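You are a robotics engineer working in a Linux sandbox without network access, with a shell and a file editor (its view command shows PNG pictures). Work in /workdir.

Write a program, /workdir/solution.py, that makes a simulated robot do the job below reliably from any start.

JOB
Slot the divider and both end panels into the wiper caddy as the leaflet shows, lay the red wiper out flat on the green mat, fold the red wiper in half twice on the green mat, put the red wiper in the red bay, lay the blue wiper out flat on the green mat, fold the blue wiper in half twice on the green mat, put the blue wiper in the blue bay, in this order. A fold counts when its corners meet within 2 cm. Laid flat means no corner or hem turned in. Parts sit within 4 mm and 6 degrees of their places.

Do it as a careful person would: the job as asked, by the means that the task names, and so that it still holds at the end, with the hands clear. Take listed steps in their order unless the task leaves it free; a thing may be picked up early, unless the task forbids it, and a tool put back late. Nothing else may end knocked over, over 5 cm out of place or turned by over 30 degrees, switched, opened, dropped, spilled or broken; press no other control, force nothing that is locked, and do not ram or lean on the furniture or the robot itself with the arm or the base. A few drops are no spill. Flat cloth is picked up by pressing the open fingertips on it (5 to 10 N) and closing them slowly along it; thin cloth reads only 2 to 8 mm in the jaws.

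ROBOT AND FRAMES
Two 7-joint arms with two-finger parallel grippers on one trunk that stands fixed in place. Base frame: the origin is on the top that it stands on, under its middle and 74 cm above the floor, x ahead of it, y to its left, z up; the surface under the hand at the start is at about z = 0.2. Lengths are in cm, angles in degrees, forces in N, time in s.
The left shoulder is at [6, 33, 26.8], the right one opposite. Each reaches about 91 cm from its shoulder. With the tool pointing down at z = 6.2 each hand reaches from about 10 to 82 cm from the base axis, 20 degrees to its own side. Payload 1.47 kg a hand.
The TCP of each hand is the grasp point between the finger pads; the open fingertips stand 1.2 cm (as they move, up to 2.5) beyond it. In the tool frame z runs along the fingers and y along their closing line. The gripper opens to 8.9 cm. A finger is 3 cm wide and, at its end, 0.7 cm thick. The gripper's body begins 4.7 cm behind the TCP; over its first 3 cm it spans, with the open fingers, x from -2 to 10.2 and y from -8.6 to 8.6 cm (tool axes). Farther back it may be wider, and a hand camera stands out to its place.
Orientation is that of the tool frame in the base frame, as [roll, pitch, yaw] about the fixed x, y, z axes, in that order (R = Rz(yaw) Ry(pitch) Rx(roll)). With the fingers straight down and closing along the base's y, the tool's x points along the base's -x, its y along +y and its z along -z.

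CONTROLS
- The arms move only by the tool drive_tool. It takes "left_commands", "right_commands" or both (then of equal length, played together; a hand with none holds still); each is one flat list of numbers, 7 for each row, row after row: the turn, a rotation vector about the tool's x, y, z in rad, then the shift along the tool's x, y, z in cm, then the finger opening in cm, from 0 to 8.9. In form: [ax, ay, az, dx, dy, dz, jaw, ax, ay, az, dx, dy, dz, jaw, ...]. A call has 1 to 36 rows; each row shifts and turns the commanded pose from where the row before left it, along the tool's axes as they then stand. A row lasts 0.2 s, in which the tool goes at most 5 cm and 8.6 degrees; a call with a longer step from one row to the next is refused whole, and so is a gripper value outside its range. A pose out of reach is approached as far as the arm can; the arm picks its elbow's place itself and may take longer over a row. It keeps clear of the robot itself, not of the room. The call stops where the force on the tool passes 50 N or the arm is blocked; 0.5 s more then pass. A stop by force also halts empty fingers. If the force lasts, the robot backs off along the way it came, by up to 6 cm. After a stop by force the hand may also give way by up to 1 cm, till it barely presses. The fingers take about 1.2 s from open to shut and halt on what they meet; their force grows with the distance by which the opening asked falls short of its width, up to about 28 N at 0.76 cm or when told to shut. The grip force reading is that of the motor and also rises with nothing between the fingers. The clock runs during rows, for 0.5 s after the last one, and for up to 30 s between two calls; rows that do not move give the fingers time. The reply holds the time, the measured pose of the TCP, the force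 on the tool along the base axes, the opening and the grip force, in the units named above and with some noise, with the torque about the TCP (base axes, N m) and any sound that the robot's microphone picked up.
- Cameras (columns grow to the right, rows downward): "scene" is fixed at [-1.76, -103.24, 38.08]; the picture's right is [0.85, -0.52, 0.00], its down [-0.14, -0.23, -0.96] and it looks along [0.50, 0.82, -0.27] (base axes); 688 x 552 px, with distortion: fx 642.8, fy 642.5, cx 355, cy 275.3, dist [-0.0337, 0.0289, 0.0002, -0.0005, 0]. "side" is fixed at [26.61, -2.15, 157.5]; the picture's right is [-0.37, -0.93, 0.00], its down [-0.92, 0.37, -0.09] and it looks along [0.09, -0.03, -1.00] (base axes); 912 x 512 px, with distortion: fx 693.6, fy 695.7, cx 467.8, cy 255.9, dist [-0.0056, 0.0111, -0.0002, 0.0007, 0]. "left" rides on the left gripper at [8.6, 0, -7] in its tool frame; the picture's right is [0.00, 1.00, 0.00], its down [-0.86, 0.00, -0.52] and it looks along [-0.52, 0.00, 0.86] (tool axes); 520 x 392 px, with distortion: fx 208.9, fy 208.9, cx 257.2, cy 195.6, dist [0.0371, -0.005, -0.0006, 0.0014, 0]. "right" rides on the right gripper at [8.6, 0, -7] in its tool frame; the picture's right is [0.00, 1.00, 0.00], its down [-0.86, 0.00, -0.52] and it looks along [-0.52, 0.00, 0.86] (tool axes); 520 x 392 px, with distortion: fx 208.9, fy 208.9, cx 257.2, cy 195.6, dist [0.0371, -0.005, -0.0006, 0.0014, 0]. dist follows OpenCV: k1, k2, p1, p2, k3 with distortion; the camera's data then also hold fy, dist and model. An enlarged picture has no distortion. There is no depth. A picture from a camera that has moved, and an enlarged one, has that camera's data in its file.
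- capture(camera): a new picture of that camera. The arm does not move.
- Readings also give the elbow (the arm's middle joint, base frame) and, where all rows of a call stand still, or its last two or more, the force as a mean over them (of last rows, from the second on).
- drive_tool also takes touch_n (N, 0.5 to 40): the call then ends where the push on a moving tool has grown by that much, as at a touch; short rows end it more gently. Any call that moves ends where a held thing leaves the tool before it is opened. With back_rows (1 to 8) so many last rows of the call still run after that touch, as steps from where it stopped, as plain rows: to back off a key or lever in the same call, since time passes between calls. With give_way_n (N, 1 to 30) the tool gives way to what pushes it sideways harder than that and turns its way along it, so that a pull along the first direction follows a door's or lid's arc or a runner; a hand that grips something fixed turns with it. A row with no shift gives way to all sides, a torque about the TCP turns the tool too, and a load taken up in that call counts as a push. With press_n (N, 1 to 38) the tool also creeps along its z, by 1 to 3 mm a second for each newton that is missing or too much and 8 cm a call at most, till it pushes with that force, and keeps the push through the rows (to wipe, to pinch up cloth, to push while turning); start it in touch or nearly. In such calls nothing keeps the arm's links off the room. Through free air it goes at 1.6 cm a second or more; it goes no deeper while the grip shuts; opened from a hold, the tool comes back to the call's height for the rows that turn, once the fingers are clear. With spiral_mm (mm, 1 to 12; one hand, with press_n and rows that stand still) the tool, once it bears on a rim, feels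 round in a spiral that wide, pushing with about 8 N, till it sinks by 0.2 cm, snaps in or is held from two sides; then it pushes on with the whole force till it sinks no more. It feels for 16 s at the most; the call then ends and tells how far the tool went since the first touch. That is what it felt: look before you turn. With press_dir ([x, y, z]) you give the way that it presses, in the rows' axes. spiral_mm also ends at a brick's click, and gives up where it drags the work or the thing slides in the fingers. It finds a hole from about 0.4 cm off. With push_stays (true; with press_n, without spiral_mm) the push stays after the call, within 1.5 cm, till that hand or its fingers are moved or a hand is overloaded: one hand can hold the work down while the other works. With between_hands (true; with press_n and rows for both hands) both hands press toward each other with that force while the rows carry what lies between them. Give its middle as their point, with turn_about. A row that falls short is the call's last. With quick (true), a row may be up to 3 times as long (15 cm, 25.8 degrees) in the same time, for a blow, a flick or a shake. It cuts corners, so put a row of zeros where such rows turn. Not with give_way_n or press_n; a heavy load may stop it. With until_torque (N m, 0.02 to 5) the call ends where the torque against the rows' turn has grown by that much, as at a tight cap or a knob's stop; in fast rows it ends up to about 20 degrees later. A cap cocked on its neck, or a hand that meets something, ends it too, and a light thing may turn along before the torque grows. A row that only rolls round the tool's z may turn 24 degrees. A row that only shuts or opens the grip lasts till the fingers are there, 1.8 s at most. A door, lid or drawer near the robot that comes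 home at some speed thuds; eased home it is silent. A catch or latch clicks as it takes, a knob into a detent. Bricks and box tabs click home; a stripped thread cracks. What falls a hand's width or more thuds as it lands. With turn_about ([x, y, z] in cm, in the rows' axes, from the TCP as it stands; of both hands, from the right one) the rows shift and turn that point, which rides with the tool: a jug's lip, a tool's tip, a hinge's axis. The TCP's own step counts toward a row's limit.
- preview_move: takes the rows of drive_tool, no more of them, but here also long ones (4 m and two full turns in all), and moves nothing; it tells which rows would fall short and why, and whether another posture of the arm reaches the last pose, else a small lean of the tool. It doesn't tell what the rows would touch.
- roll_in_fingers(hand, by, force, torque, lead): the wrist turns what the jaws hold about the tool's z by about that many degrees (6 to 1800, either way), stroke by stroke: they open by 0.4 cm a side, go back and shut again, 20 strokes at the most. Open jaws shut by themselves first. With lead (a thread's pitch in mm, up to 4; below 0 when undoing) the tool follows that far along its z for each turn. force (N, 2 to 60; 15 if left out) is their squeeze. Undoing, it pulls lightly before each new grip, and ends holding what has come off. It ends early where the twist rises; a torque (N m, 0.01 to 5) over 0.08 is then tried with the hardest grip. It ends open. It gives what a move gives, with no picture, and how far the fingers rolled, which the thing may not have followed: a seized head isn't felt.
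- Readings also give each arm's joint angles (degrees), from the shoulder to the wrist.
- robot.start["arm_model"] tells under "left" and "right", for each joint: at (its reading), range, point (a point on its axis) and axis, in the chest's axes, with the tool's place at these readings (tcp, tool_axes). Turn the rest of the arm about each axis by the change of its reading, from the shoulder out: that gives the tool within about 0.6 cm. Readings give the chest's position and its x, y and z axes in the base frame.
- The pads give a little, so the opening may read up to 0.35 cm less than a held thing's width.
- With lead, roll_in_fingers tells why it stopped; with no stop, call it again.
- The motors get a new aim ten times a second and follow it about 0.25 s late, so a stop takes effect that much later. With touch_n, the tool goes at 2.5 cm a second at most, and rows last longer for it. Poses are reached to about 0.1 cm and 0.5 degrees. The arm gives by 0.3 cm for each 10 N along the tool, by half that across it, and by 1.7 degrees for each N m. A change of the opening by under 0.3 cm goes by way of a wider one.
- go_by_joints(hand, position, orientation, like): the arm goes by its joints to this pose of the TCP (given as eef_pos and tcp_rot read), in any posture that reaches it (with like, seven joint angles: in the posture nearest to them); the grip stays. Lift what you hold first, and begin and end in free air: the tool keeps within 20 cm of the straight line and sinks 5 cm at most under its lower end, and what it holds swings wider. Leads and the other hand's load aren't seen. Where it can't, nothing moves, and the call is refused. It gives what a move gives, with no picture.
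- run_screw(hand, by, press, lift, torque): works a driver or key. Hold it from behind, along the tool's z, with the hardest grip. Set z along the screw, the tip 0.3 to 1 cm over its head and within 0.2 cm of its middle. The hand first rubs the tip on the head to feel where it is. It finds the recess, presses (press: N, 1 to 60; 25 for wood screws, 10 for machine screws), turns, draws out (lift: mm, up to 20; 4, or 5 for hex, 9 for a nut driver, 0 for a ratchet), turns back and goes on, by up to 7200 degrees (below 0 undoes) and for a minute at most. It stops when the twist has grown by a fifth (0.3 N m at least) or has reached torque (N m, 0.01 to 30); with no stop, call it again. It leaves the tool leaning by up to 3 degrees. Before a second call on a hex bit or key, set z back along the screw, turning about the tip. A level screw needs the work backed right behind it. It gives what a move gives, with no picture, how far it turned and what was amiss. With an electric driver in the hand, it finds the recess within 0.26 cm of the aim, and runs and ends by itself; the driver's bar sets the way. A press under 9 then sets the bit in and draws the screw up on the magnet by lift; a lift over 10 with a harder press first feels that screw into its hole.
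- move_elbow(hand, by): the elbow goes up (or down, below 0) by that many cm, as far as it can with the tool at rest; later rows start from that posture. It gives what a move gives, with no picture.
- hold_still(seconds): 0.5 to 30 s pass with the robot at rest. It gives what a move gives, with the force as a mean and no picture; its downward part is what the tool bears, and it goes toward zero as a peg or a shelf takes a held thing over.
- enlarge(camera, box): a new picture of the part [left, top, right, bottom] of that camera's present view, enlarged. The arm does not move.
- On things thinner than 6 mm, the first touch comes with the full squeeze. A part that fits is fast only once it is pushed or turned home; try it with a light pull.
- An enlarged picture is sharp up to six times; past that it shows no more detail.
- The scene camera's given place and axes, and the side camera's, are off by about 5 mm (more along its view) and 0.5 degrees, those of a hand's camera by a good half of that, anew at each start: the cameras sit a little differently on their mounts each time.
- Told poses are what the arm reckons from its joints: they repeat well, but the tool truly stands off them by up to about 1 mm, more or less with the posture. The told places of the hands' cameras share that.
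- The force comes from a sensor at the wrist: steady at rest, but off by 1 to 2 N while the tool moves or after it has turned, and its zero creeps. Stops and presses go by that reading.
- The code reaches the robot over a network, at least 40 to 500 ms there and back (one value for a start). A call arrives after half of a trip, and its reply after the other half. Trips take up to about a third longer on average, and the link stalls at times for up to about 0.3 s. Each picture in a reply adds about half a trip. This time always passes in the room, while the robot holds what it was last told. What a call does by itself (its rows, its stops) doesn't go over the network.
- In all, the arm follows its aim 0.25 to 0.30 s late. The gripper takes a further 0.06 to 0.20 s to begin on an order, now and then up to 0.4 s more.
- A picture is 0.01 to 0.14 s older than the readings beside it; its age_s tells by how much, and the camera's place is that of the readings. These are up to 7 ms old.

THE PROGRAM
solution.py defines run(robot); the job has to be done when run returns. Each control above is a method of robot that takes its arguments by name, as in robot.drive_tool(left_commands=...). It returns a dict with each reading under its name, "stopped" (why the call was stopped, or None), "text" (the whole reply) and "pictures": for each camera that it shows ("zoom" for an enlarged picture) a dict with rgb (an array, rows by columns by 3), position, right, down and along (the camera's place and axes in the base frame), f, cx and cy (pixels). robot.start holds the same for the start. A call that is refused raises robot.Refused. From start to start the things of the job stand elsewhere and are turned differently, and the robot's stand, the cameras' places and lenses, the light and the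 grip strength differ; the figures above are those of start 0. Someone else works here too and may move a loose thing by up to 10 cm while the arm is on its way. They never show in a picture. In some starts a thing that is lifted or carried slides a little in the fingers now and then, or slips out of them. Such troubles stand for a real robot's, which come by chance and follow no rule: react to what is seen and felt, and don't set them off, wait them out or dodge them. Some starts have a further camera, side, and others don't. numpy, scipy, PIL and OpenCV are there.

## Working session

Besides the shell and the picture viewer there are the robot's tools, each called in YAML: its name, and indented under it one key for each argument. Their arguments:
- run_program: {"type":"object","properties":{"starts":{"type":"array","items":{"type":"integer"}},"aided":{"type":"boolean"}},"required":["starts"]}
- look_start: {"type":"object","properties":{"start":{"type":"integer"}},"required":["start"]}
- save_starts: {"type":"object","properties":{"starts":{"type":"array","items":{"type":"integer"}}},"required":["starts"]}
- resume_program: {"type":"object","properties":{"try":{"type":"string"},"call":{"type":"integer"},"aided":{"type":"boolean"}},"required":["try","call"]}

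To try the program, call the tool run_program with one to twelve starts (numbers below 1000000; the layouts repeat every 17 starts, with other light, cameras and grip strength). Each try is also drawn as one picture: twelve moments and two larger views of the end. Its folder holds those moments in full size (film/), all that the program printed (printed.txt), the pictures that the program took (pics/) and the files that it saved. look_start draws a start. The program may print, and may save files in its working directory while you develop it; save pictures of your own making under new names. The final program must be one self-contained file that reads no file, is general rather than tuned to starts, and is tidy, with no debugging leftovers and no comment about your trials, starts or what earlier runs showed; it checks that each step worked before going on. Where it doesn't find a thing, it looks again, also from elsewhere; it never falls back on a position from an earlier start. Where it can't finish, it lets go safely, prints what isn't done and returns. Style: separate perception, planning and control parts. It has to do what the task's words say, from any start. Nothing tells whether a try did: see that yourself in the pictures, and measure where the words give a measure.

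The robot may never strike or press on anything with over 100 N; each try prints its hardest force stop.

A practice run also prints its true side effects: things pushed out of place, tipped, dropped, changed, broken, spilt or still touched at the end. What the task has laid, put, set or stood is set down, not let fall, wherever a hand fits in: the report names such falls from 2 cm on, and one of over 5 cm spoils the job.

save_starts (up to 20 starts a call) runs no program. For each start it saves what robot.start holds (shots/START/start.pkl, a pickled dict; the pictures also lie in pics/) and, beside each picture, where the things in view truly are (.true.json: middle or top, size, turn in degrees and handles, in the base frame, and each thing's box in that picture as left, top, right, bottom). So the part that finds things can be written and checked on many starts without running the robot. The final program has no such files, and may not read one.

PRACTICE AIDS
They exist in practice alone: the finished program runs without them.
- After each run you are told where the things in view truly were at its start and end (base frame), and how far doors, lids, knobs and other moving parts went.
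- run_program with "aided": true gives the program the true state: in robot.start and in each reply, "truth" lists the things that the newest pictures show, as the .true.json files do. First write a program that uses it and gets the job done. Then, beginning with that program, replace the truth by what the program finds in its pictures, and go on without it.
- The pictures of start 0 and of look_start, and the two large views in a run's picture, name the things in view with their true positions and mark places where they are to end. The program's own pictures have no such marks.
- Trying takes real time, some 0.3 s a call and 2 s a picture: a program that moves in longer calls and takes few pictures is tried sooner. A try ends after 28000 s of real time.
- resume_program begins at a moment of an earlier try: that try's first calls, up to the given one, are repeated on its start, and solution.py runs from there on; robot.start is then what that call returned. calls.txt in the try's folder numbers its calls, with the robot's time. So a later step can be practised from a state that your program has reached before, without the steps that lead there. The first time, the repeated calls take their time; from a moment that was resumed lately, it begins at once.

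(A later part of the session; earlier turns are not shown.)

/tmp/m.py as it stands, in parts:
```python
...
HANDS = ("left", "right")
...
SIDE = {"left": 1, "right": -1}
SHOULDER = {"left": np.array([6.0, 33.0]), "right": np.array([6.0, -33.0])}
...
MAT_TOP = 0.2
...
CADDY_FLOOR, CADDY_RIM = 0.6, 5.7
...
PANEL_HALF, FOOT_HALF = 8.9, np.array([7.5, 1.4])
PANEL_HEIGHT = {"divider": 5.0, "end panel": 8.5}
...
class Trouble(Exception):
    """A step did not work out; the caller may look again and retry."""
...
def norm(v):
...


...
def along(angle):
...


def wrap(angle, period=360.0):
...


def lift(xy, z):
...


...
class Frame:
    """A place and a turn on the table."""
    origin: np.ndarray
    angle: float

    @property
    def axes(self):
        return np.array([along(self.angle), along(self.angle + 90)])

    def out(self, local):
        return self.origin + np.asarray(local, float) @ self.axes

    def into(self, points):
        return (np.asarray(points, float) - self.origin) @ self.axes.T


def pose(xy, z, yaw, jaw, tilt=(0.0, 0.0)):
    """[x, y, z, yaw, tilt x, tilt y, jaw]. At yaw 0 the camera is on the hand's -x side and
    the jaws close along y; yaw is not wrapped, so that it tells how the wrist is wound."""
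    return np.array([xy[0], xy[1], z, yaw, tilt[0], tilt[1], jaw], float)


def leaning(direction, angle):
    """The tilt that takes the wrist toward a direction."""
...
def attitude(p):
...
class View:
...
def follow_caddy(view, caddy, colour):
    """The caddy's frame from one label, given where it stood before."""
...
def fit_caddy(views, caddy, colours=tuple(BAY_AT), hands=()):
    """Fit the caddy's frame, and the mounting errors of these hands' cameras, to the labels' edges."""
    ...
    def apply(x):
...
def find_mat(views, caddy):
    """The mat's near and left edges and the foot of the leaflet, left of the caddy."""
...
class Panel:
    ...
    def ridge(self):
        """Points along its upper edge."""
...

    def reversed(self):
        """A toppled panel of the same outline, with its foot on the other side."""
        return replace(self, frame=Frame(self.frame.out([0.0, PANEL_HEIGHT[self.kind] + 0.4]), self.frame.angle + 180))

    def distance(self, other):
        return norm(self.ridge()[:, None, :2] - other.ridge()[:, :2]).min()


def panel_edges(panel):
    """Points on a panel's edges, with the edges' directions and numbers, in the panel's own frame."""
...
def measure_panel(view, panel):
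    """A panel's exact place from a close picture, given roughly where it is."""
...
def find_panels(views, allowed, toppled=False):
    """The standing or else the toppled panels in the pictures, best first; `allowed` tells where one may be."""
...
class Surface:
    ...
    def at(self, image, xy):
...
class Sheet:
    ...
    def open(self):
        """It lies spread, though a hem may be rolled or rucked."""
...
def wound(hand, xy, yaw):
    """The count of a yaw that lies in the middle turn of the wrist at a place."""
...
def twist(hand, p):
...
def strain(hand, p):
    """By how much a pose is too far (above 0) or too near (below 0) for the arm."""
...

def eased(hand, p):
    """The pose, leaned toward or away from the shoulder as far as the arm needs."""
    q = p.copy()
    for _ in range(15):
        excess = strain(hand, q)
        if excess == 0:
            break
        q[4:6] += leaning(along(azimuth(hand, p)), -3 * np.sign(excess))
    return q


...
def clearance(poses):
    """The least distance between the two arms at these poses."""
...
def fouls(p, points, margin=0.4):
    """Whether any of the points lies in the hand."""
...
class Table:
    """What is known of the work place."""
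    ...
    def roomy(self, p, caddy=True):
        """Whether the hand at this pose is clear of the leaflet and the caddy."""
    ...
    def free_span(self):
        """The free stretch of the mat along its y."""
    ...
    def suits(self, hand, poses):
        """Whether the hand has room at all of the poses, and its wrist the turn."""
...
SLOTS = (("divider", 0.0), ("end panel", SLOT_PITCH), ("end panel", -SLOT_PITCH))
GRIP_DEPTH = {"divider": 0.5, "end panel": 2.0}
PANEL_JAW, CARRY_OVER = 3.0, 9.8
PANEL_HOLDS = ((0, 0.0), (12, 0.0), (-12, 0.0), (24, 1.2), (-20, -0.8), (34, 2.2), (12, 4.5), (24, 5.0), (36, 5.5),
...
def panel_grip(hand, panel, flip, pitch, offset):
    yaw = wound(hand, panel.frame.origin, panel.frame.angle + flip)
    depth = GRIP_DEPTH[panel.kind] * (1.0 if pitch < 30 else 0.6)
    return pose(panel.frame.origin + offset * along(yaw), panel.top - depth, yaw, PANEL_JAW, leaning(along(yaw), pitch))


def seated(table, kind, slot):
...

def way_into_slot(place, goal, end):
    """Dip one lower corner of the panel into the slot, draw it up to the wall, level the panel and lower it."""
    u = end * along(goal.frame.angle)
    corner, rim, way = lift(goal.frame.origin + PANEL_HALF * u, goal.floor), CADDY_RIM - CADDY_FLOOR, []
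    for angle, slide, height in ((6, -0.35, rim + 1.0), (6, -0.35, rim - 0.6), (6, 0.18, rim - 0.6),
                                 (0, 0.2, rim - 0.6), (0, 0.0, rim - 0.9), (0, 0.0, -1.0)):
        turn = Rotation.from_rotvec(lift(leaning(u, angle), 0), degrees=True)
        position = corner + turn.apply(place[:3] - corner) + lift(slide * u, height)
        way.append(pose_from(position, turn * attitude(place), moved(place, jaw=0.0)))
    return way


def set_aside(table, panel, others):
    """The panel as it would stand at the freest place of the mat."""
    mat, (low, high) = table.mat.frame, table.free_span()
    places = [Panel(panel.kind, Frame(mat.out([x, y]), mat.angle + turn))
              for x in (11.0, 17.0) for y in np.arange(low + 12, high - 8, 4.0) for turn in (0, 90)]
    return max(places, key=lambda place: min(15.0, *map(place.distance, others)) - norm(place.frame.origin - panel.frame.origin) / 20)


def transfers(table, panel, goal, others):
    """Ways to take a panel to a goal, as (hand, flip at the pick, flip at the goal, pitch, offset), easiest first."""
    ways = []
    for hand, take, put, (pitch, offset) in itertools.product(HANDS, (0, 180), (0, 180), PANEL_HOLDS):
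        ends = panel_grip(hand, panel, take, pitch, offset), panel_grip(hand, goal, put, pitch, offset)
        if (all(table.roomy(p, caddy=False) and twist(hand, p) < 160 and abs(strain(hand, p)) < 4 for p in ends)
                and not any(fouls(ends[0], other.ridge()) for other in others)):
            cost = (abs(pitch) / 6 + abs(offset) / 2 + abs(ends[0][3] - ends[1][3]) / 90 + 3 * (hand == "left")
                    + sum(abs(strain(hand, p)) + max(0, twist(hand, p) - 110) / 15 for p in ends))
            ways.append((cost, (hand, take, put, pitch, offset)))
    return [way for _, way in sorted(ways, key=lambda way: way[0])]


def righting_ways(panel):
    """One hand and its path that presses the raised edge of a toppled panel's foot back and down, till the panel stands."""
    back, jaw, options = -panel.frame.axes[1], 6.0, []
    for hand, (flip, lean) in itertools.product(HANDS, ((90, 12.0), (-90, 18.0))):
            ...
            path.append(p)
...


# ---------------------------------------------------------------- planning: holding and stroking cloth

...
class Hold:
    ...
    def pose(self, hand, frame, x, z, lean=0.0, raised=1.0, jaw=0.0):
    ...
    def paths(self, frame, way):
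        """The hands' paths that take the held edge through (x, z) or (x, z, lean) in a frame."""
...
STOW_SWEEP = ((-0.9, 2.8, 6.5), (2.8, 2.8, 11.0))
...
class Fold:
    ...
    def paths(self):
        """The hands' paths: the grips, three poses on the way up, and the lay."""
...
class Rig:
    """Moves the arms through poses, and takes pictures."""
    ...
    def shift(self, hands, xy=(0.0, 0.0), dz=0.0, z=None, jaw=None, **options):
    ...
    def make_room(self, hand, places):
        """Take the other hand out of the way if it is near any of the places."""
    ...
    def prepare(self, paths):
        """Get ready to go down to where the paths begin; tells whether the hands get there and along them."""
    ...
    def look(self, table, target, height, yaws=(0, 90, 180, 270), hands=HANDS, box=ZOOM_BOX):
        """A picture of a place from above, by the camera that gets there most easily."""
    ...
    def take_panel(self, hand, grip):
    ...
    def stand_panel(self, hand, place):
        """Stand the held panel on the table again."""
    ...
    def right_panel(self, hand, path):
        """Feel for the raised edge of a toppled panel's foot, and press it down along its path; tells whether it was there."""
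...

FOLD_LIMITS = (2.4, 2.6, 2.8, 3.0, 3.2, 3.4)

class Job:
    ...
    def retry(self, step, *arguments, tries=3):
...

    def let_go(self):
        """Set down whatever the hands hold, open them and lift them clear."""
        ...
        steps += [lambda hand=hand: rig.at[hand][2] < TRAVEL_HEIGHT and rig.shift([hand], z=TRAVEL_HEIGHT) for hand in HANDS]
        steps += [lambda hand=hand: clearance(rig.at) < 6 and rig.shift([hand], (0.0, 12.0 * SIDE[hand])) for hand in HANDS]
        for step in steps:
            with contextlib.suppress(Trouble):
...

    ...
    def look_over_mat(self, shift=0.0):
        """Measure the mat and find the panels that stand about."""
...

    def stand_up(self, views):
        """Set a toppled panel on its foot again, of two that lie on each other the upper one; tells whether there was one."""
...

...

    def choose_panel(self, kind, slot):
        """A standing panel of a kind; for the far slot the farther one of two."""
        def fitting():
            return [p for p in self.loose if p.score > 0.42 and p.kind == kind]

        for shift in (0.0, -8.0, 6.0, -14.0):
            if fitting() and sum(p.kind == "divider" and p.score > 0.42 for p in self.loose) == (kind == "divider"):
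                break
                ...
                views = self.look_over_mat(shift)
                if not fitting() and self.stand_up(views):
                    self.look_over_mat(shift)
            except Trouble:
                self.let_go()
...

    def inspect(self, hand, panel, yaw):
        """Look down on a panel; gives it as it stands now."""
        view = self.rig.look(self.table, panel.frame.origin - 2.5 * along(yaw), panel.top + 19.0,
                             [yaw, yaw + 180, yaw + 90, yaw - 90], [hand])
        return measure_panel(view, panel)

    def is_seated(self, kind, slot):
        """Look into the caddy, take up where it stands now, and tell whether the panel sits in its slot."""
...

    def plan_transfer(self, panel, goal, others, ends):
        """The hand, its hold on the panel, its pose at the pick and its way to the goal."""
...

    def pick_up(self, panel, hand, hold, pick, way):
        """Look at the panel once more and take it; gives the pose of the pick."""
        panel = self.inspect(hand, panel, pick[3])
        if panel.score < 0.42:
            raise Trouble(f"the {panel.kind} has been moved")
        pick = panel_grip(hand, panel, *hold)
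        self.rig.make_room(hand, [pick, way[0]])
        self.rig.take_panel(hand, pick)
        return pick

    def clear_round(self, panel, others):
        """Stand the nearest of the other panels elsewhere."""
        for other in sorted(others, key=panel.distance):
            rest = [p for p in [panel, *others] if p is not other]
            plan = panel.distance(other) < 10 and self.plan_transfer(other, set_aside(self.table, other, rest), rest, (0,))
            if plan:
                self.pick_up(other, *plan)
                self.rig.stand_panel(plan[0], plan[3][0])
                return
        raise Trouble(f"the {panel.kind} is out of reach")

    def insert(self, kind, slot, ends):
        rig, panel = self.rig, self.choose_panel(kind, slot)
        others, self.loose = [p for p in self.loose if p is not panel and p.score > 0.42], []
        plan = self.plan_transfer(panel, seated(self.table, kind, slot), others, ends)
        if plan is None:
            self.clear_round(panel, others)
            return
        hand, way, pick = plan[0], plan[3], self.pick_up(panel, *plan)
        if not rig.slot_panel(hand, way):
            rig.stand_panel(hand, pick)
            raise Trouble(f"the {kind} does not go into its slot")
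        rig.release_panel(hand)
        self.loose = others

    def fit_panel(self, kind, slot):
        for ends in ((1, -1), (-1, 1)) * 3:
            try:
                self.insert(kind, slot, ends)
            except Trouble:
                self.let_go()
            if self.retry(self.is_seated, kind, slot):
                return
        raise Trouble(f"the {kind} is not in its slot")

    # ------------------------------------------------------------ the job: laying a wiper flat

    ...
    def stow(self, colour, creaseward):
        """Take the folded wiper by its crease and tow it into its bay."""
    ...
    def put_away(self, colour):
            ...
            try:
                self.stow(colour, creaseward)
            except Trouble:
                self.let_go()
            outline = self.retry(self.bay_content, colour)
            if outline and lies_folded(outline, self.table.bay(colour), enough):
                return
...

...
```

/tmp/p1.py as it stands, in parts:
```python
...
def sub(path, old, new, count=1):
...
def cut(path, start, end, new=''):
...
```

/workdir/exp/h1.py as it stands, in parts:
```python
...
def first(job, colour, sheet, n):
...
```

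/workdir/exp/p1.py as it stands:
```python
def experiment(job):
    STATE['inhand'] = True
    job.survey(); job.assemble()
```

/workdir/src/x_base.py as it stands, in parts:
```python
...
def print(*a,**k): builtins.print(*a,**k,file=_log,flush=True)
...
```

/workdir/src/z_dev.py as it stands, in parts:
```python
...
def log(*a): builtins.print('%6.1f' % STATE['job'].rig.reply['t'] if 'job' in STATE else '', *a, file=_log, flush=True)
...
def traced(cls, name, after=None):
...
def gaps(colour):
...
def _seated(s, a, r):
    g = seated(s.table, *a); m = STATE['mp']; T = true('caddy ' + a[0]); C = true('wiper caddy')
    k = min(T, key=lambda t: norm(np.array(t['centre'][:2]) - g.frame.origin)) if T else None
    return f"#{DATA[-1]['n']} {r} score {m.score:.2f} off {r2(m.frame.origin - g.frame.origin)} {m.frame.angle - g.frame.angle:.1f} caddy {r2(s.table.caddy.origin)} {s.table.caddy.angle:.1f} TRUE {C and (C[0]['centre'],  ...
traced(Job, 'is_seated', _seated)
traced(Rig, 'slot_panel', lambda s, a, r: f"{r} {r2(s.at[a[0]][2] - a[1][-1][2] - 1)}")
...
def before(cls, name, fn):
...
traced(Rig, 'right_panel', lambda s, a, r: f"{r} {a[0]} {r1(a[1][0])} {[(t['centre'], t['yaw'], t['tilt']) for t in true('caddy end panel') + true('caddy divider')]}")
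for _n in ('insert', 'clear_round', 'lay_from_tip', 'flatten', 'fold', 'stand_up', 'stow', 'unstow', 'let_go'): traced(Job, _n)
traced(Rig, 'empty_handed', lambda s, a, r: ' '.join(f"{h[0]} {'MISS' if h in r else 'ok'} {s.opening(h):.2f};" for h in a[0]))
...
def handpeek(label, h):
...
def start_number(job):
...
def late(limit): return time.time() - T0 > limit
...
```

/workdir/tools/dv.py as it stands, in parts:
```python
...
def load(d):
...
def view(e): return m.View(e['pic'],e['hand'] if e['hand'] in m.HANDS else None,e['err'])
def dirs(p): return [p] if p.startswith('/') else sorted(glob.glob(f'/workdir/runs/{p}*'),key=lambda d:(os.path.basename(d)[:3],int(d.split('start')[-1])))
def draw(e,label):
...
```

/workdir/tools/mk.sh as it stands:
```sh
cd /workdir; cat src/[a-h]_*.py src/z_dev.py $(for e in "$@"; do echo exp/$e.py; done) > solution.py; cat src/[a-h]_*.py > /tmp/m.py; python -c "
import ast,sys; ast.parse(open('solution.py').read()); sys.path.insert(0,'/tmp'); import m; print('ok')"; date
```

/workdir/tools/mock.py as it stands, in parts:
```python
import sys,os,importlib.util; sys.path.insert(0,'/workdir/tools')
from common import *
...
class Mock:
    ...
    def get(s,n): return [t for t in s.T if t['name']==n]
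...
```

View /workdir/v/a.png

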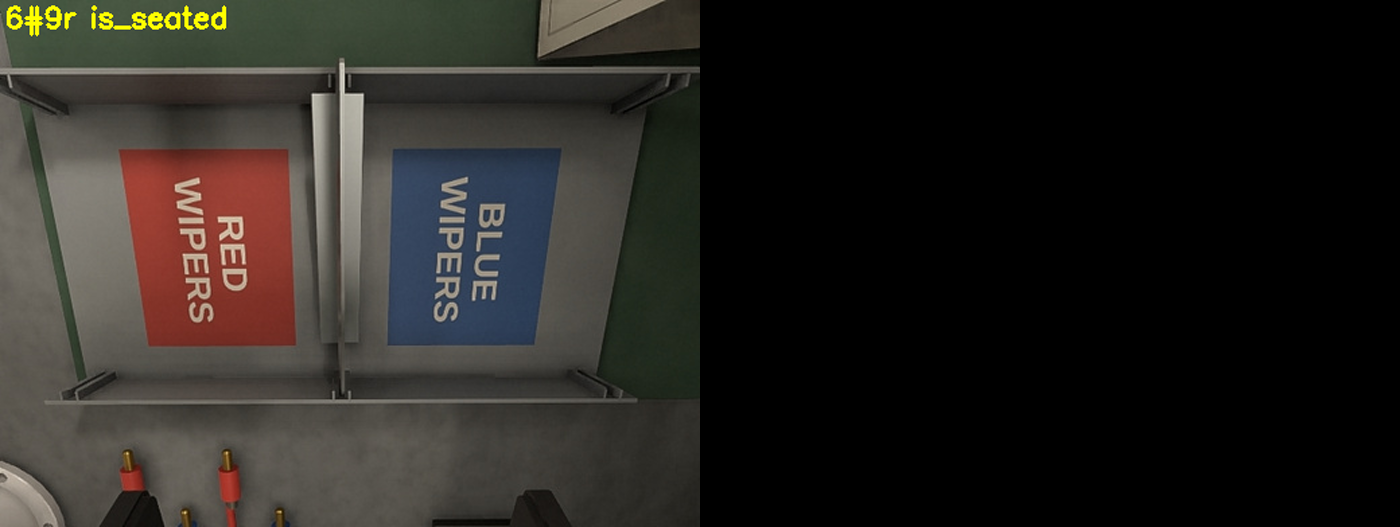

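```bash
cd /workdir; grep -n "STOW_SWEEP =" old/*/e_plan.py exp/*.py | tail -5; cat exp/n3.py | head -30; cat exp/n4.py | head -30; cat /tmp/p1.py; for r in 044 045; do grep -h -E "empty_h|RESULT|folded" runs/${r}_*/log.txt | cut -c1-220; done; cat src/d_cloth.py | sed -n 150,249p
```

```text
old/src_031/e_plan.py:513:STOW_SWEEP = ((-1.2, 4.0, 2.5), (4.0, 4.0, 5.0))
old/src_038/e_plan.py:513:STOW_SWEEP = ((-1.2, 4.0, 2.5), (4.0, 4.0, 5.0))
old/src_041/e_plan.py:548:STOW_SWEEP = ((-1.2, 4.0, 2.5), (4.0, 4.0, 5.0))
old/src_045/e_plan.py:559:STOW_SWEEP = ((-0.9, 2.8, 6.5), (2.8, 2.8, 11.0))
def fold2(job):
    sheet = read_sheet(job.see_wiper('red'))
    ahead = job.fold('red', first_folds(job.table, sheet))
    ahead = job.fold('red', second_folds(job.table, read_folded(job.see_wiper('red'), ahead)))
    return ahead
def carry(job, ahead, sweep_, way_=((-8.0, 16.0), (-4.0, 12.0), (2.0, 8.0), (4.6, 5.5), (5.5, 4.2))):
    rig = job.rig; k = read_folded(job.see_wiper('red'), ahead); crease = Frame(k.middle_line()[1], k.frame.angle + 180); out = -along(crease.angle); hand = 'right'
    yaw = min((wound(hand, crease.origin, heading(out) + f) for f in (90, -90)), key=lambda y: twist(hand, pose(crease.origin, 0, y, 0)))
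    sweep = [fingertips_at(hand, crease.out([(o + i) / 2, 0.0]), TIP_ON_CLOTH, yaw, i - o, leaning(out, r)) for o, i, r in sweep_]
    rig.make_room(hand, sweep); rig.sweep_up({hand: sweep}); log('SWEEP', sweep_, r2(rig.opening(hand))); handpeek('swept', hand)
    rig.move({hand: [fingertips_at(hand, crease.out([sweep_[-1][0] - s, 0.0]), z, yaw, 0.0) for s, z in ((0.5, 6.0), (-3.0, 14.0), (-4.0, 21.0))]}, speed=2.0); rig.shift([hand], rows=3)
    peek('hang', half=12); v = STATE.get('tag'); STATE['tag'] = 'hang'; rig.view(hand, None); STATE['tag'] = v
    f = Frame(k.frame.origin, k.frame.angle)
    rig.move({hand: [fingertips_at(hand, f.out([s, 0.0]), z, yaw, 0.0) for s, z in way_]}, speed=1.2)
    rig.shift([hand], 1.2 * out, jaw=3.0, rows=5); rig.shift([hand], dz=8.0)
    return out
def experiment(job):
    o = job.see_wiper('red'); STATE['stage'] = 1; ahead = along(heading(o.middle - tc('red')[:, :2].mean(0)))
    ahead = job.fold('red', second_folds(job.table, read_folded(o, ahead)))
    ahead = carry(job, ahead, ((-0.9, 2.8, 6.5), (2.8, 2.8, 11.0)))
    ahead = carry(job, ahead, ((-0.9, 2.0, 8.0), (2.0, 2.0, 14.0)))
    read_folded(job.see_wiper('red'), ahead)
_sh = Rig.shut
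def shut(s, hands):
    if STATE['stage'] == 2: handpeek('rocked', min(HANDS, key=lambda h: -norm(s.at[h][4:6])))
    return _sh(s, hands)
Rig.shut = shut
def experiment(job):
    o = job.see_wiper('red'); STATE['stage'] = 1; ahead = along(heading(o.middle - tc('red')[:, :2].mean(0)))
    ahead = job.fold('red', second_folds(job.table, read_folded(o, ahead), 'red'))
    job.stow('red', ahead); job.bay_content('red')
Job.find_caddy_again = lambda s, c: None
_mv = Rig.move
def move(s, paths, **k):
    if k.get('speed') == 1.0 and k.get('turn') == 5.0 and STATE['stage'] == 3:
        (h, way), = paths.items()
        for a, b in ((0, 5), (5, 9), (9, 11), (11, 13)):
            _mv(s, {h: way[a:b]}, **k); v = STATE.get('tag'); STATE['tag'] = 'tow'; s.view(h, None); STATE['tag'] = v; log('  tow', gaps('red'))
        return False
    return _mv(s, paths, **k)
Rig.move = move
import re
def sub(path, old, new, count=1):
    s=open(path).read(); assert s.count(old)>=1, (path, old[:60]); assert count!=1 or s.count(old)==1, ('many', old[:60]); open(path,'w').write(s.replace(old,new))
def cut(path, start, end, new=''):
    s=open(path).read(); i=s.index(start); j=len(s) if end is None else s.index(end,i); open(path,'w').write(s[:i]+new+s[j:])
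 450.6   folded1 #2 misfit 0.8 depths [13.8, 13.9, 13.9] widths [27.9, 28.0] ang -89.8 true [[-6.7, -14.0, 0.5], [-5.8, 13.6, 0.3], [-6.5, 13.4, 0.3], [-6.7, -13.7, 1.3]] GAPS [0.7, 0.9, 27.2, 27.4, 27.5, 27.7]
 495.1   empty_handed l ok 0.43; r ok 0.76;
 517.6   folded2 #6 misfit 1.4 depths [14.3, 14.1, 14.1] widths [14.8, 13.7] ang -175.9 true [[-6.6, -5.6, 0.3], [-6.9, -6.6, 0.4], [-6.1, -7.1, 0.8], [-5.8, -6.2, 0.3]] GAPS [1.0, 1.0, 1.0, 1.1, 1.2, 1.6]
 535.0   empty_handed r ok 0.96;
 552.4   folded2 #11 misfit 2.4 depths [14.1, 14.8, 14.1] widths [13.8, 13.7] ang -176.6 true [[-6.2, -4.1, 0.3], [-6.9, -4.9, 0.4], [-5.3, -6.9, 0.9], [-3.7, -2.6, 0.3]] GAPS [1.0, 2.6, 3.0, 3.0, 3.9, 4.6]
 564.6   empty_handed r ok 0.84;
 581.4   folded2 #16 misfit 12.6 depths [10.8, 13.9, 6.4] widths [9.7, 10.3] ang -173.8 true [[0.0, -1.8, 0.3], [-1.1, -0.9, 0.3], [-5.9, -5.3, 0.6], [-0.1, -4.1, 0.7]] GAPS [1.4, 2.3, 3.4, 5.9, 6.5, 6.9]
 449.1   folded1 #2 misfit 0.7 depths [13.9, 13.9, 13.9] widths [27.9, 27.9] ang -89.9 true [[-6.6, -14.0, 0.5], [-5.8, 13.7, 0.3], [-6.5, 13.5, 0.3], [-6.6, -13.7, 1.3]] GAPS [0.7, 0.9, 27.2, 27.4, 27.5, 27.7]
 491.1   empty_handed l ok 0.43; r ok 0.20;
 514.4   folded3 #5 misfit 1.4 depths [14.3, 13.9, 13.3] widths [14.5, 13.9] ang -181.1 true [[-6.8, -6.2, 0.3], [-7.2, -6.5, 0.6], [-6.4, -6.8, 1.0], [-6.2, -6.4, 0.3]] GAPS [0.6, 0.6, 0.8, 0.9, 1.0, 1.0]
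 526.7   empty_handed r ok 0.32;
 552.5   bay_content RESULT bay #10 [14.7, 14.9] [7.5, 7.5] GAPS [0.2, 0.5, 0.7, 1.7, 1.7, 2.1] TRUE [[26.3, -34.2, 1.0], [26.4, -33.8, 1.3], [25.5, -35.7, 1.4], [26.3, -34.3, 0.8]] open 0.27 top 2.7 sides [0.5, 2.1, 1.7


def read_sheet(outline):
    corners = outline.box(outline.turn())
    points = np.array([c.point for c in corners])
    square = np.array([[-1, -1], [1, -1], [1, 1], [-1, 1]]) * WIPER / 2
    frame = Frame(points.mean(0), float(np.mean(wrap(heading(points - points.mean(0)) - heading(square)))))
    dents, rucks, lines = [], [], []
    for a, b in zip(corners, corners[1:] + corners[:1]):
        u, side = unit(b.point - a.point), outline.between(a, b)
        lines.append(fit_line(side[len(side) // 5:len(side) - len(side) // 5]) if len(side) > 4 else (a.point, u))
        dents.append(np.abs((side - a.point) @ across(u)).max())
        rucks.append(outline.surface.clutter(patch((a.point + b.point) / 2, u, (-8.0, 8.0), (-1.0, 4.0))))
    return Sheet(corners, frame, outline.cover, float(norm(frame.out(square) - points).max()), np.array(dents), np.array(rucks),
                 np.array([crossing(lines[k - 1], lines[k]) for k in range(4)]))


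def likely_corners(outline, trail, skip):
    """The tips, those first that are most likely corners of the cloth; what trailed in a lay is one."""
    def doubt(tip):
        offset = tip.point - outline.middle
        return tip.doubt - norm(offset) / 4 - (0 if trail is None else offset @ trail)

    tips = sorted(outline.corners(), key=doubt) or [outline.farthest(np.array([1.0, 0.0]))]
    skip %= len(tips)
    return tips[skip:] + tips[:skip]


def tip_pairs(outline, trail, hung_from):
    """Pairs of tips to hang the wiper from next, as (doubt, first, second, whether a hem joins them), best first.

    The tip that trailed in the last lay is a corner of the cloth. A wiper that hung from one tip is furled,
    so it is next hung from its two ends; then a hem joins the trailing tip to either of these.
    """
    tips, found = outline.corners(), []
    if len(tips) < 2 or (trail is None and outline.cover < 0.42):
        return []
    trail = np.zeros(2) if trail is None else trail
    tail = max(tips, key=lambda tip: tip.point @ trail - tip.doubt / 2)
    furled = hung_from == "tip" and outline.cover < 0.5
    for a, b in itertools.permutations(tips, 2):
        length, edge = norm(b.point - a.point), outline.between(a, b)
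        sure = length > 17 and max(a.doubt, b.doubt) < 0.4
        if 13 < length < WIPER + 2 and len(edge) * STEP < 1.5 * length and (sure or not furled):
            bulge = ((edge - a.point) @ -across(unit(b.point - a.point))).max()
            behind = sorted((tail.point - tip.point) @ trail for tip in (a, b))
            found.append((bulge / 1.5 + abs(WIPER - 0.5 - length) / 7 + (min(a.doubt, 3) + min(b.doubt, 3)) / 1.8
                          + max(0.0, behind[0] - 1.5) / 2 + behind[1] / 20, a, b, True))
    for side in (1, -1) if hung_from == "ends" else ():
        end = max(tips, key=lambda tip: side * tip.point @ across(trail) - tip.doubt)
        if norm(end.point - tail.point) > 12 and (tail.point - end.point) @ trail > 4:
            found.append((0.6 + end.doubt / 2, *(tail, end)[::side], True))
    head = max(tips, key=lambda tip: norm(tip.point - tail.point) - tip.doubt / 2)
    if hung_from == "tip" and norm(head.point - tail.point) > 21:
        found.append((4.0, tail, head, False))
    return sorted((pair for pair in found if pair[0] < (4.5 if trail.any() else 2.5)), key=lambda pair: pair[0])


@dataclass
class Folded:
    """An outline read as a folded wiper. Its frame's x leads from the open side to the crease; the depths are
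    its extents that way, and the widths its extents across that at the open side and at the crease."""
    frame: Frame
    depths: np.ndarray
    widths: np.ndarray

    def middle_line(self):
        return self.frame.out([[-self.depths[1] / 2, 0.0], [self.depths[1] / 2, 0.0]])

    def misfit(self, width):
        """How far apart the layers' corners may lie, judging by what the outline has over that of a true fold."""
        short = max(0.0, WIPER / 2 - 1.0 - self.depths.min(), width - 1.0 - self.widths[0])
        return max(2 * (self.depths.max() - WIPER / 2 + 0.2), self.widths[0] - width, 2 * short)


def read_folded(outline, creaseward):
    def edges(axis, middle, half):
        band = local[np.abs(local[:, 1 - axis] - middle) < half, axis]
        if not (band < 0).any() or not (band > 0).any():
            raise Trouble("the wiper does not lie folded")
        return np.array([np.median(band[band < 0]), np.median(band[band > 0])])

    frame = Frame(outline.points.mean(0), heading(creaseward) + wrap(outline.turn() - heading(creaseward), 90))
    for _ in range(2):
        local = frame.into(outline.points)
        x, y = np.abs(local).max(0) - 2.6
        sides, ends = np.array([edges(0, at, 1.5) for at in (-y, 0.0, y)]), np.array([edges(1, at, 1.2) for at in (-x, x)])
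        frame = Frame(frame.out([sides[1].mean(), ends[0].mean()]), frame.angle - heading(np.array([2 * y, (sides[2] - sides[0]).mean()])))
    return Folded(frame, np.ptp(sides, axis=1), np.ptp(ends, axis=1))


def is_label(outline, bay):
    """Whether an outline in a bay is that of the bay's own label."""
    return bool((np.abs(np.abs(bay.into(outline.points)).max(0) - LABEL_HALF) < 0.6).all())


def lies_folded(outline, bay, enough):
    """Whether an outline lies within a bay and is a square of half a wiper's side."""
    sides = np.array(cv2.minAreaRect(np.float32(outline.points))[1])
    return bool(np.abs(bay.into(outline.points)).max() < 10.0 and (np.abs(sides - WIPER / 2 - 0.5) < enough + 1.0).all())
```

```bash
cd /workdir; cat > /tmp/p2.py <<'E'
exec(open('/tmp/p1.py').read())
C,P,R,J='src/c_things.py','src/e_plan.py','src/f_rig.py','src/g_job.py'
cut(C,'''    @property
    def top(self):''','''    def reversed(self):''','''    @property
    def top(self):
        """The height of its upper edge; once it has toppled, that is an edge of its foot."""
        return self.floor + (2 * FOOT_HALF[1] if self.tilt else PANEL_HEIGHT[self.kind])

    def edges(self):
        points = panel_edges(self)[0]
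        return lift(self.frame.out(points[:, :2]), self.floor + points[:, 2])

    def covers(self, xy):
        half = PANEL_HEIGHT[self.kind] / 2 if self.tilt else 0.0
        return (np.abs(self.frame.into(xy) - [0.0, half]) < [8.0, max(half, 2.3)]).all(-1)

''')
sub(C,"return norm(self.ridge()[:, None, :2] - other.ridge()[:, :2]).min()","return norm(self.edges()[:, None, :2] - other.edges()[:, :2]).min()")
sub(P,'''    depth = GRIP_DEPTH[panel.kind] * (1.0 if pitch < 30 else 0.6)
''','''    depth = FOOT_GRIP_DEPTH if panel.tilt else GRIP_DEPTH[panel.kind] * (1.0 if pitch < 30 else 0.6)
''')
sub(P,'''GRIP_DEPTH = {"divider": 0.5, "end panel": 2.0}
''','''GRIP_DEPTH, FOOT_GRIP_DEPTH = {"divider": 0.5, "end panel": 2.0}, -1.25
''')
cut(P,'def set_aside','def transfers','''def set_aside(table, panel, others):
    """The panel as it would be at the freest place of the mat; a toppled one, where it can be set upright."""
    mat, (low, high) = table.mat.frame, table.free_span()
    places = [replace(panel, frame=Frame(mat.out([x, y]), mat.angle + turn), floor=MAT_TOP)
              for x in (11.0, 17.0) for y in np.arange(low + 12, high - 8, 4.0) for turn in ((0, 180) if panel.tilt else (0, 90))]
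    places.sort(key=lambda place: norm(place.frame.origin - panel.frame.origin) / 20 - min([12.0, *map(place.distance, others)]))
    return next((place for place in places if not panel.tilt or righting_ways(table, place, others)), places[0])


''')
sub(P,'''        if (all(table.roomy(p, caddy=False) and twist(hand, p) < 160 and abs(strain(hand, p)) < 4 for p in ends)
                and not any(fouls(ends[0], other.ridge()) for other in others)):
''','''        if (all(table.roomy(p, caddy=False) and twist(hand, p) < 160 and abs(strain(hand, p)) < 4 for p in ends)
                and not any(fouls(ends[0], other.edges()) for other in others)
                and (not panel.tilt or (take == put and abs(pitch) < 15))):
''')
cut(P,'def righting_ways','# ---------------------------------------------------------------- planning: holding','''def righting_path(hand, panel, flip):
    """A path that presses the raised edge of a toppled panel's foot back and down, till the panel stands."""
    back, yaw, path = -panel.frame.axes[1], wound(hand, panel.frame.origin, panel.frame.angle + flip), []
    for tilt in np.radians(np.linspace(panel.tilt, 5.0, 7)):
        p = pose(panel.frame.origin + (2 * FOOT_HALF[1] * np.cos(tilt) - 0.2 * np.sin(tilt)) * back,
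                 panel.floor + 2 * FOOT_HALF[1] * np.sin(tilt) + 0.2 * max(0.0, np.cos(tilt)), yaw, 6.0,
                 leaning(back, 12.0 if flip > 0 else 18.0))
        p[:3] -= attitude(p).apply([-0.8 * np.sign(flip), 0.0, 2.0])
        path.append(p)
    return path


def righting_ways(table, panel, others):
    """The hands and their flips that have room to set a toppled panel upright where it lies, easiest first."""
    options = []
    for hand, flip in itertools.product(HANDS, (90, -90)):
        path = righting_path(hand, panel, flip)
        if (table.suits(hand, path) and not any(strain(hand, p) or crosses_trunk(hand, p) for p in path)
                and not any(fouls(p, other.edges(), margin=1.0) for p in path for other in others)):
            options.append((twist(hand, path[0]) / 9 + abs(norm(path[0][:2] - SHOULDER[hand]) - 42) - flip / 30, hand, flip))
    return [option[1:] for option in sorted(options)]


''')
sub(P,'''def eased(hand, p):''','''def crosses_trunk(hand, p):
    """Whether the arm would reach across close before the trunk."""
    return SIDE[hand] * p[1] < 0 and p[0] < 30


def eased(hand, p):''')
cut(J,'    def stand_up','    def choose_panel','''    def standing(self):
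        return [panel for panel in self.loose if panel.score > SURE_PANEL]

    def stand_up(self, views):
        """Work on a toppled panel, of two that lie on each other the upper one; tells whether there was one."""
        toppled = [p for p in find_panels(views, self.table.beside_caddy, toppled=True) if p.score > 0.5]
        for panel in sorted(toppled, key=lambda p: p.tilt > 90):
            others = [p for p in self.standing() + toppled if p is not panel]
            if self.right(panel, others) or self.right(panel.reversed(), others):
                return True
        return False

    def right(self, panel, others):
        """Set a toppled panel on its foot, or first take it where there is room for that; tells whether either worked."""
        try:
            for hand, flip in righting_ways(self.table, panel, others):
                path = righting_path(hand, panel, flip)
                if self.rig.prepare({hand: path}):
                    return self.rig.right_panel(hand, righting_path(hand, self.inspect(hand, panel, path[0][3]), flip))
            return self.move_aside(panel, others)
        except Trouble:
            self.let_go()
            return False

''')
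sub(J,"return [p for p in self.loose if p.score > 0.42 and p.kind == kind]","return [p for p in self.standing() if p.kind == kind]")
sub(J,'''sum(p.kind == "divider" and p.score > 0.42 for p in self.loose)''','''sum(p.kind == "divider" for p in self.standing())''')
sub(J,'''                if not fitting() and self.stand_up(views):
                    self.look_over_mat(shift)
''','''                for _ in range(3):
                    if fitting() or not self.stand_up(views):
                        break
                    views = self.look_over_mat(shift)
''')
sub(J,'''        view = self.rig.look(self.table, panel.frame.origin - 2.5 * along(yaw), panel.top + 19.0,
                             [yaw, yaw + 180, yaw + 90, yaw - 90], [hand])
        return measure_panel(view, panel)
''','''        view = self.rig.look(self.table, panel.frame.origin - 2.5 * along(yaw), 27.0 if panel.tilt else panel.top + 19.0,
                             [yaw, yaw + 180, yaw + 90, yaw - 90], [hand])
        panel = measure_panel(view, panel)
        if panel.score < SURE_PANEL:
            raise Trouble(f"the {panel.kind} has been moved")
        return panel
''')
cut(J,'    def is_seated','    def plan_transfer','''    def see_slot(self, kind, slot):
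        """Look into the caddy and take up where it stands now; gives what is seen of the panel at its slot."""
        rig, table = self.rig, self.table
        view = rig.look(table, table.caddy.out([0.5 * slot, 0.0]), 33.0, [table.caddy.angle + 90, table.caddy.angle + 270])
        caddy = follow_caddy(view, table.caddy, "red" if slot < 0 else "blue")
        table.caddy, _ = fit_caddy([view], caddy)
        return measure_panel(view, seated(table, kind, slot))

''')
cut(J,'    def pick_up','    def insert','''    def pick_up(self, panel, hand, hold, pick, way):
        """Look at the panel once more and take it; gives the pose of the pick."""
        pick = panel_grip(hand, self.inspect(hand, panel, pick[3]), *hold)
        self.rig.make_room(hand, [pick, way[0]])
        self.rig.take_panel(hand, pick)
        return pick

    def move_aside(self, panel, others):
        """Take a panel to a free place of the mat; tells whether a hand reaches it."""
        plan = self.plan_transfer(panel, set_aside(self.table, panel, others), others, (0,))
        if plan:
            self.pick_up(panel, *plan)
            self.rig.stand_panel(plan[0], plan[3][0])
        return bool(plan)

    def clear_round(self, panel, others):
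        """Stand the nearest of the other panels elsewhere."""
        for other in sorted(others, key=panel.distance):
            if panel.distance(other) < 9 and self.move_aside(other, [p for p in [panel, *others] if p is not other]):
                return
        raise Trouble(f"the {panel.kind} is out of reach")

    def take_out(self, kind, slot):
        """Lift out a panel that has come to rest askew in its slot, and stand it on the mat."""
        self.look_over_mat()
        panel, others, self.loose = replace(seated(self.table, kind, slot), floor=CADDY_RIM / 2 + 0.3), self.standing(), []
        plan = self.plan_transfer(panel, set_aside(self.table, panel, others), others, (0,))
        if plan:
            hand, _, pick, way = plan
            self.rig.take_panel(hand, pick)
            self.rig.stand_panel(hand, way[0])

''')
sub(J,"[p for p in self.loose if p is not panel and p.score > 0.42], []","[p for p in self.standing() if p is not panel], []")
cut(J,'    def fit_panel','    # ------------------------------------------------------------ the job: laying','''    def fit_panel(self, kind, slot):
        for ends in ((1, -1), (-1, 1)) * 3:
            self.attempt(self.insert, kind, slot, ends)
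            seen = self.retry(self.see_slot, kind, slot)
            if sits_at(seen, seated(self.table, kind, slot)):
                return
            if seen.score > 0.24:
                self.attempt(self.take_out, kind, slot)
        raise Trouble(f"the {kind} is not in its slot")

''')
sub(J,'''    def let_go(self):''','''    def attempt(self, step, *arguments):
        """Try a step once; what came of it is for a look to tell."""
        try:
            step(*arguments)
        except Trouble:
            self.let_go()

    def let_go(self):''')
sub(J,'''            try:
                self.stow(colour, creaseward)
            except Trouble:
                self.let_go()
''','''            self.attempt(self.stow, colour, creaseward)
''')
sub(J,'''        steps += [lambda hand=hand: clearance(rig.at) < 6 and rig.shift([hand], (0.0, 12.0 * SIDE[hand])) for hand in HANDS]
''','''        steps += [lambda hand=hand: crosses_trunk(hand, rig.at[hand]) and rig.shift([hand], (7.0, 8.0 * SIDE[hand])) for hand in HANDS]
        steps += [lambda hand=hand: clearance(rig.at) < 6 and rig.shift([hand], (0.0, 12.0 * SIDE[hand])) for hand in HANDS]
''')
sub(J,"FOLD_LIMITS = (","SURE_PANEL = 0.42\nFOLD_LIMITS = (")
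sub(P,'''def way_into_slot(''','''def sits_at(seen, goal):
    return (seen.score > 0.3 and norm(seen.frame.origin - goal.frame.origin) < 0.6
            and abs(wrap(seen.frame.angle - goal.frame.angle, 180)) < 3)


def way_into_slot(''')
Z='src/z_dev.py'
sub(Z,"g = seated(s.table, *a); m = STATE['mp'];","g = seated(s.table, *a); m = r; r = sits_at(m, g);")
sub(Z,"traced(Job, 'is_seated', _seated)","traced(Job, 'see_slot', _seated)")
sub(Z,"'clear_round', ","'clear_round', 'move_aside', 'take_out', 'right', ")
E
python /tmp/p2.py; grep -n "ridge()" src/*.py; cat > exp/g3.py <<'E'
LIMIT = 3100
def _late(s, *a):
    if late(LIMIT) and STATE.get('stage') == 0: raise TimeoutError
before(Job, 'see_wiper', _late)
def _late2(s, *a):
    if late(1900): raise TimeoutError
before(Job, 'look_over_mat', _late2)
_su = Rig.sweep_up
def sweep_up(s, paths):
    _su(s, paths); handpeek('swept', next(iter(paths)))
Rig.sweep_up = sweep_up
SWEEPS = [((-0.9, 2.8, 6.5), (2.8, 2.8, 11.0)), ((-0.9, 3.2, 4.0), (3.2, 3.2, 8.0)), ((-1.2, 4.0, 2.5), (4.0, 4.0, 5.0))]
ORDER = [6, 8, 10, 0, 1, 2, 3, 4, 7, 12, 14, 15]
def _pick(s, *a):
    global STOW_SWEEP
    n = start_number(s); STATE['stows'] = STATE.get('stows', -1) + 1
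    k = ((ORDER.index(n) if n in ORDER else 0) + STATE['stows']) % 3; STOW_SWEEP = SWEEPS[k]; log('  SWEEP variant', k)
before(Job, 'stow', _pick)
_mv = Rig.move
def move(s, paths, **k):
    if k.get('speed') == 1.0 and k.get('turn') == 5.0 and STATE.get('stage') == 3:
        (h, way), = paths.items()
        for a, b in ((0, 5), (5, 9), (9, 13)):
            _mv(s, {h: way[a:b]}, **k); v = STATE.get('tag'); STATE['tag'] = 'tow'; s.view(h, None); STATE['tag'] = v; log('  tow', gaps(STATE['colour']))
        return False
    return _mv(s, paths, **k)
Rig.move = move
E
sh tools/mk.sh g3; python -m pyflakes /tmp/m.py 2>/dev/null | head; cat > /tmp/t2.py <<'E'
import sys,time; sys.path[:0]=['/workdir/tools','/tmp']
from dv import *
for r in ('041_start8','041_start10'):
    D=load('/workdir/runs/'+r)
    k=next(i for i,e in enumerate(D) if e['tag']=='stand_up')
    views=[view(e) for e in D[k-2:k]]
    t=m.Table(m.Frame(np.array([41.5,-36. if r[-1]=='8' else -46.]),0.0)); t.mat=m.find_mat(views,t.caddy)
    P=m.find_panels(views, t.beside_caddy, toppled=True)
    print([(p.kind,p.tilt,round(p.score,2),p.frame.origin.round(1),round(p.frame.angle)) for p in P])
    p=P[0]; t0=time.time(); print(m.righting_ways(t,p,[])); g=m.set_aside(t,p,[]); print(g, m.righting_ways(t,g,[])); print(m.transfers(t,p,g,[])[:3], time.time()-t0)
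    q=m.replace(m.seated(t,'divider',0.),floor=3.15); g=m.set_aside(t,q,[]); print(g,m.transfers(t,q,g,[])[:2])
E
python /tmp/t2.py; timeout 200 python tools/mock.py 3 2>&1 | tail -5
```

```text
ok
[('end panel', 100.0, 0.75, array([ 22.4, -15.5]), -48)]
[]
Panel(kind='end panel', frame=Frame(origin=array([ 32.15039688, -14.51537791]), angle=np.float64(-0.36617078329121)), floor=0.2, score=0.7450443668529823, tilt=100.0) [('right', -90), ('left', -90)]
[('right', 180, 180, 0, 0.0), ('right', 180, 180, 12, 0.0), ('right', 180, 180, -12, 0.0)] 0.04732060432434082
Panel(kind='divider', frame=Frame(origin=array([ 38.15027435, -14.55372296]), angle=np.float64(-0.36617078329121)), floor=0.2, score=0.0, tilt=0.0) [('right', 0, 180, 0, 0.0), ('right', 180, 180, 0, 0.0)]
[('end panel', 100.0, 0.83, array([ 47.5, -26.9]), 70)]
[]
Panel(kind='end panel', frame=Frame(origin=array([ 38.11522703, -24.53458805]), angle=np.float64(-0.4133469006688699)), floor=0.2, score=0.8340188470210379, tilt=100.0) [('right', -90)]
[('right', 180, 180, 0, 0.0), ('right', 180, 180, 12, 0.0), ('right', 180, 180, -12, 0.0)] 0.050566673278808594
Panel(kind='divider', frame=Frame(origin=array([ 38.11522703, -24.53458805]), angle=np.float64(-0.4133469006688699)), floor=0.2, score=0.0, tilt=0.0) [('right', 0, 180, 0, 0.0), ('right', 180, 180, 0, 0.0)]
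 753.8       joints r [0.0, 0.0, 0.0, 0.0, 0.0, 0.0, -102.6] 4.0s
 760.0   bay_content RESULT bay #66 [14.2, 14.0] [7.2, 7.1] GAPS [14.0, 14.0, 14.0, 14.0, 19.8, 19.8] TRUE [[43.4, -43.0, 0.3], [57.4, -43.0, 0.5], [57.4, -29.0, 0.7], [43.4, -29.0, 0.9]] open True top 1 sides [14.0, 14.0, 14.0, 14.0] max 19.8
 760.0 > let_go
 761.8 end; real 10

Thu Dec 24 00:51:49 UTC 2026
```

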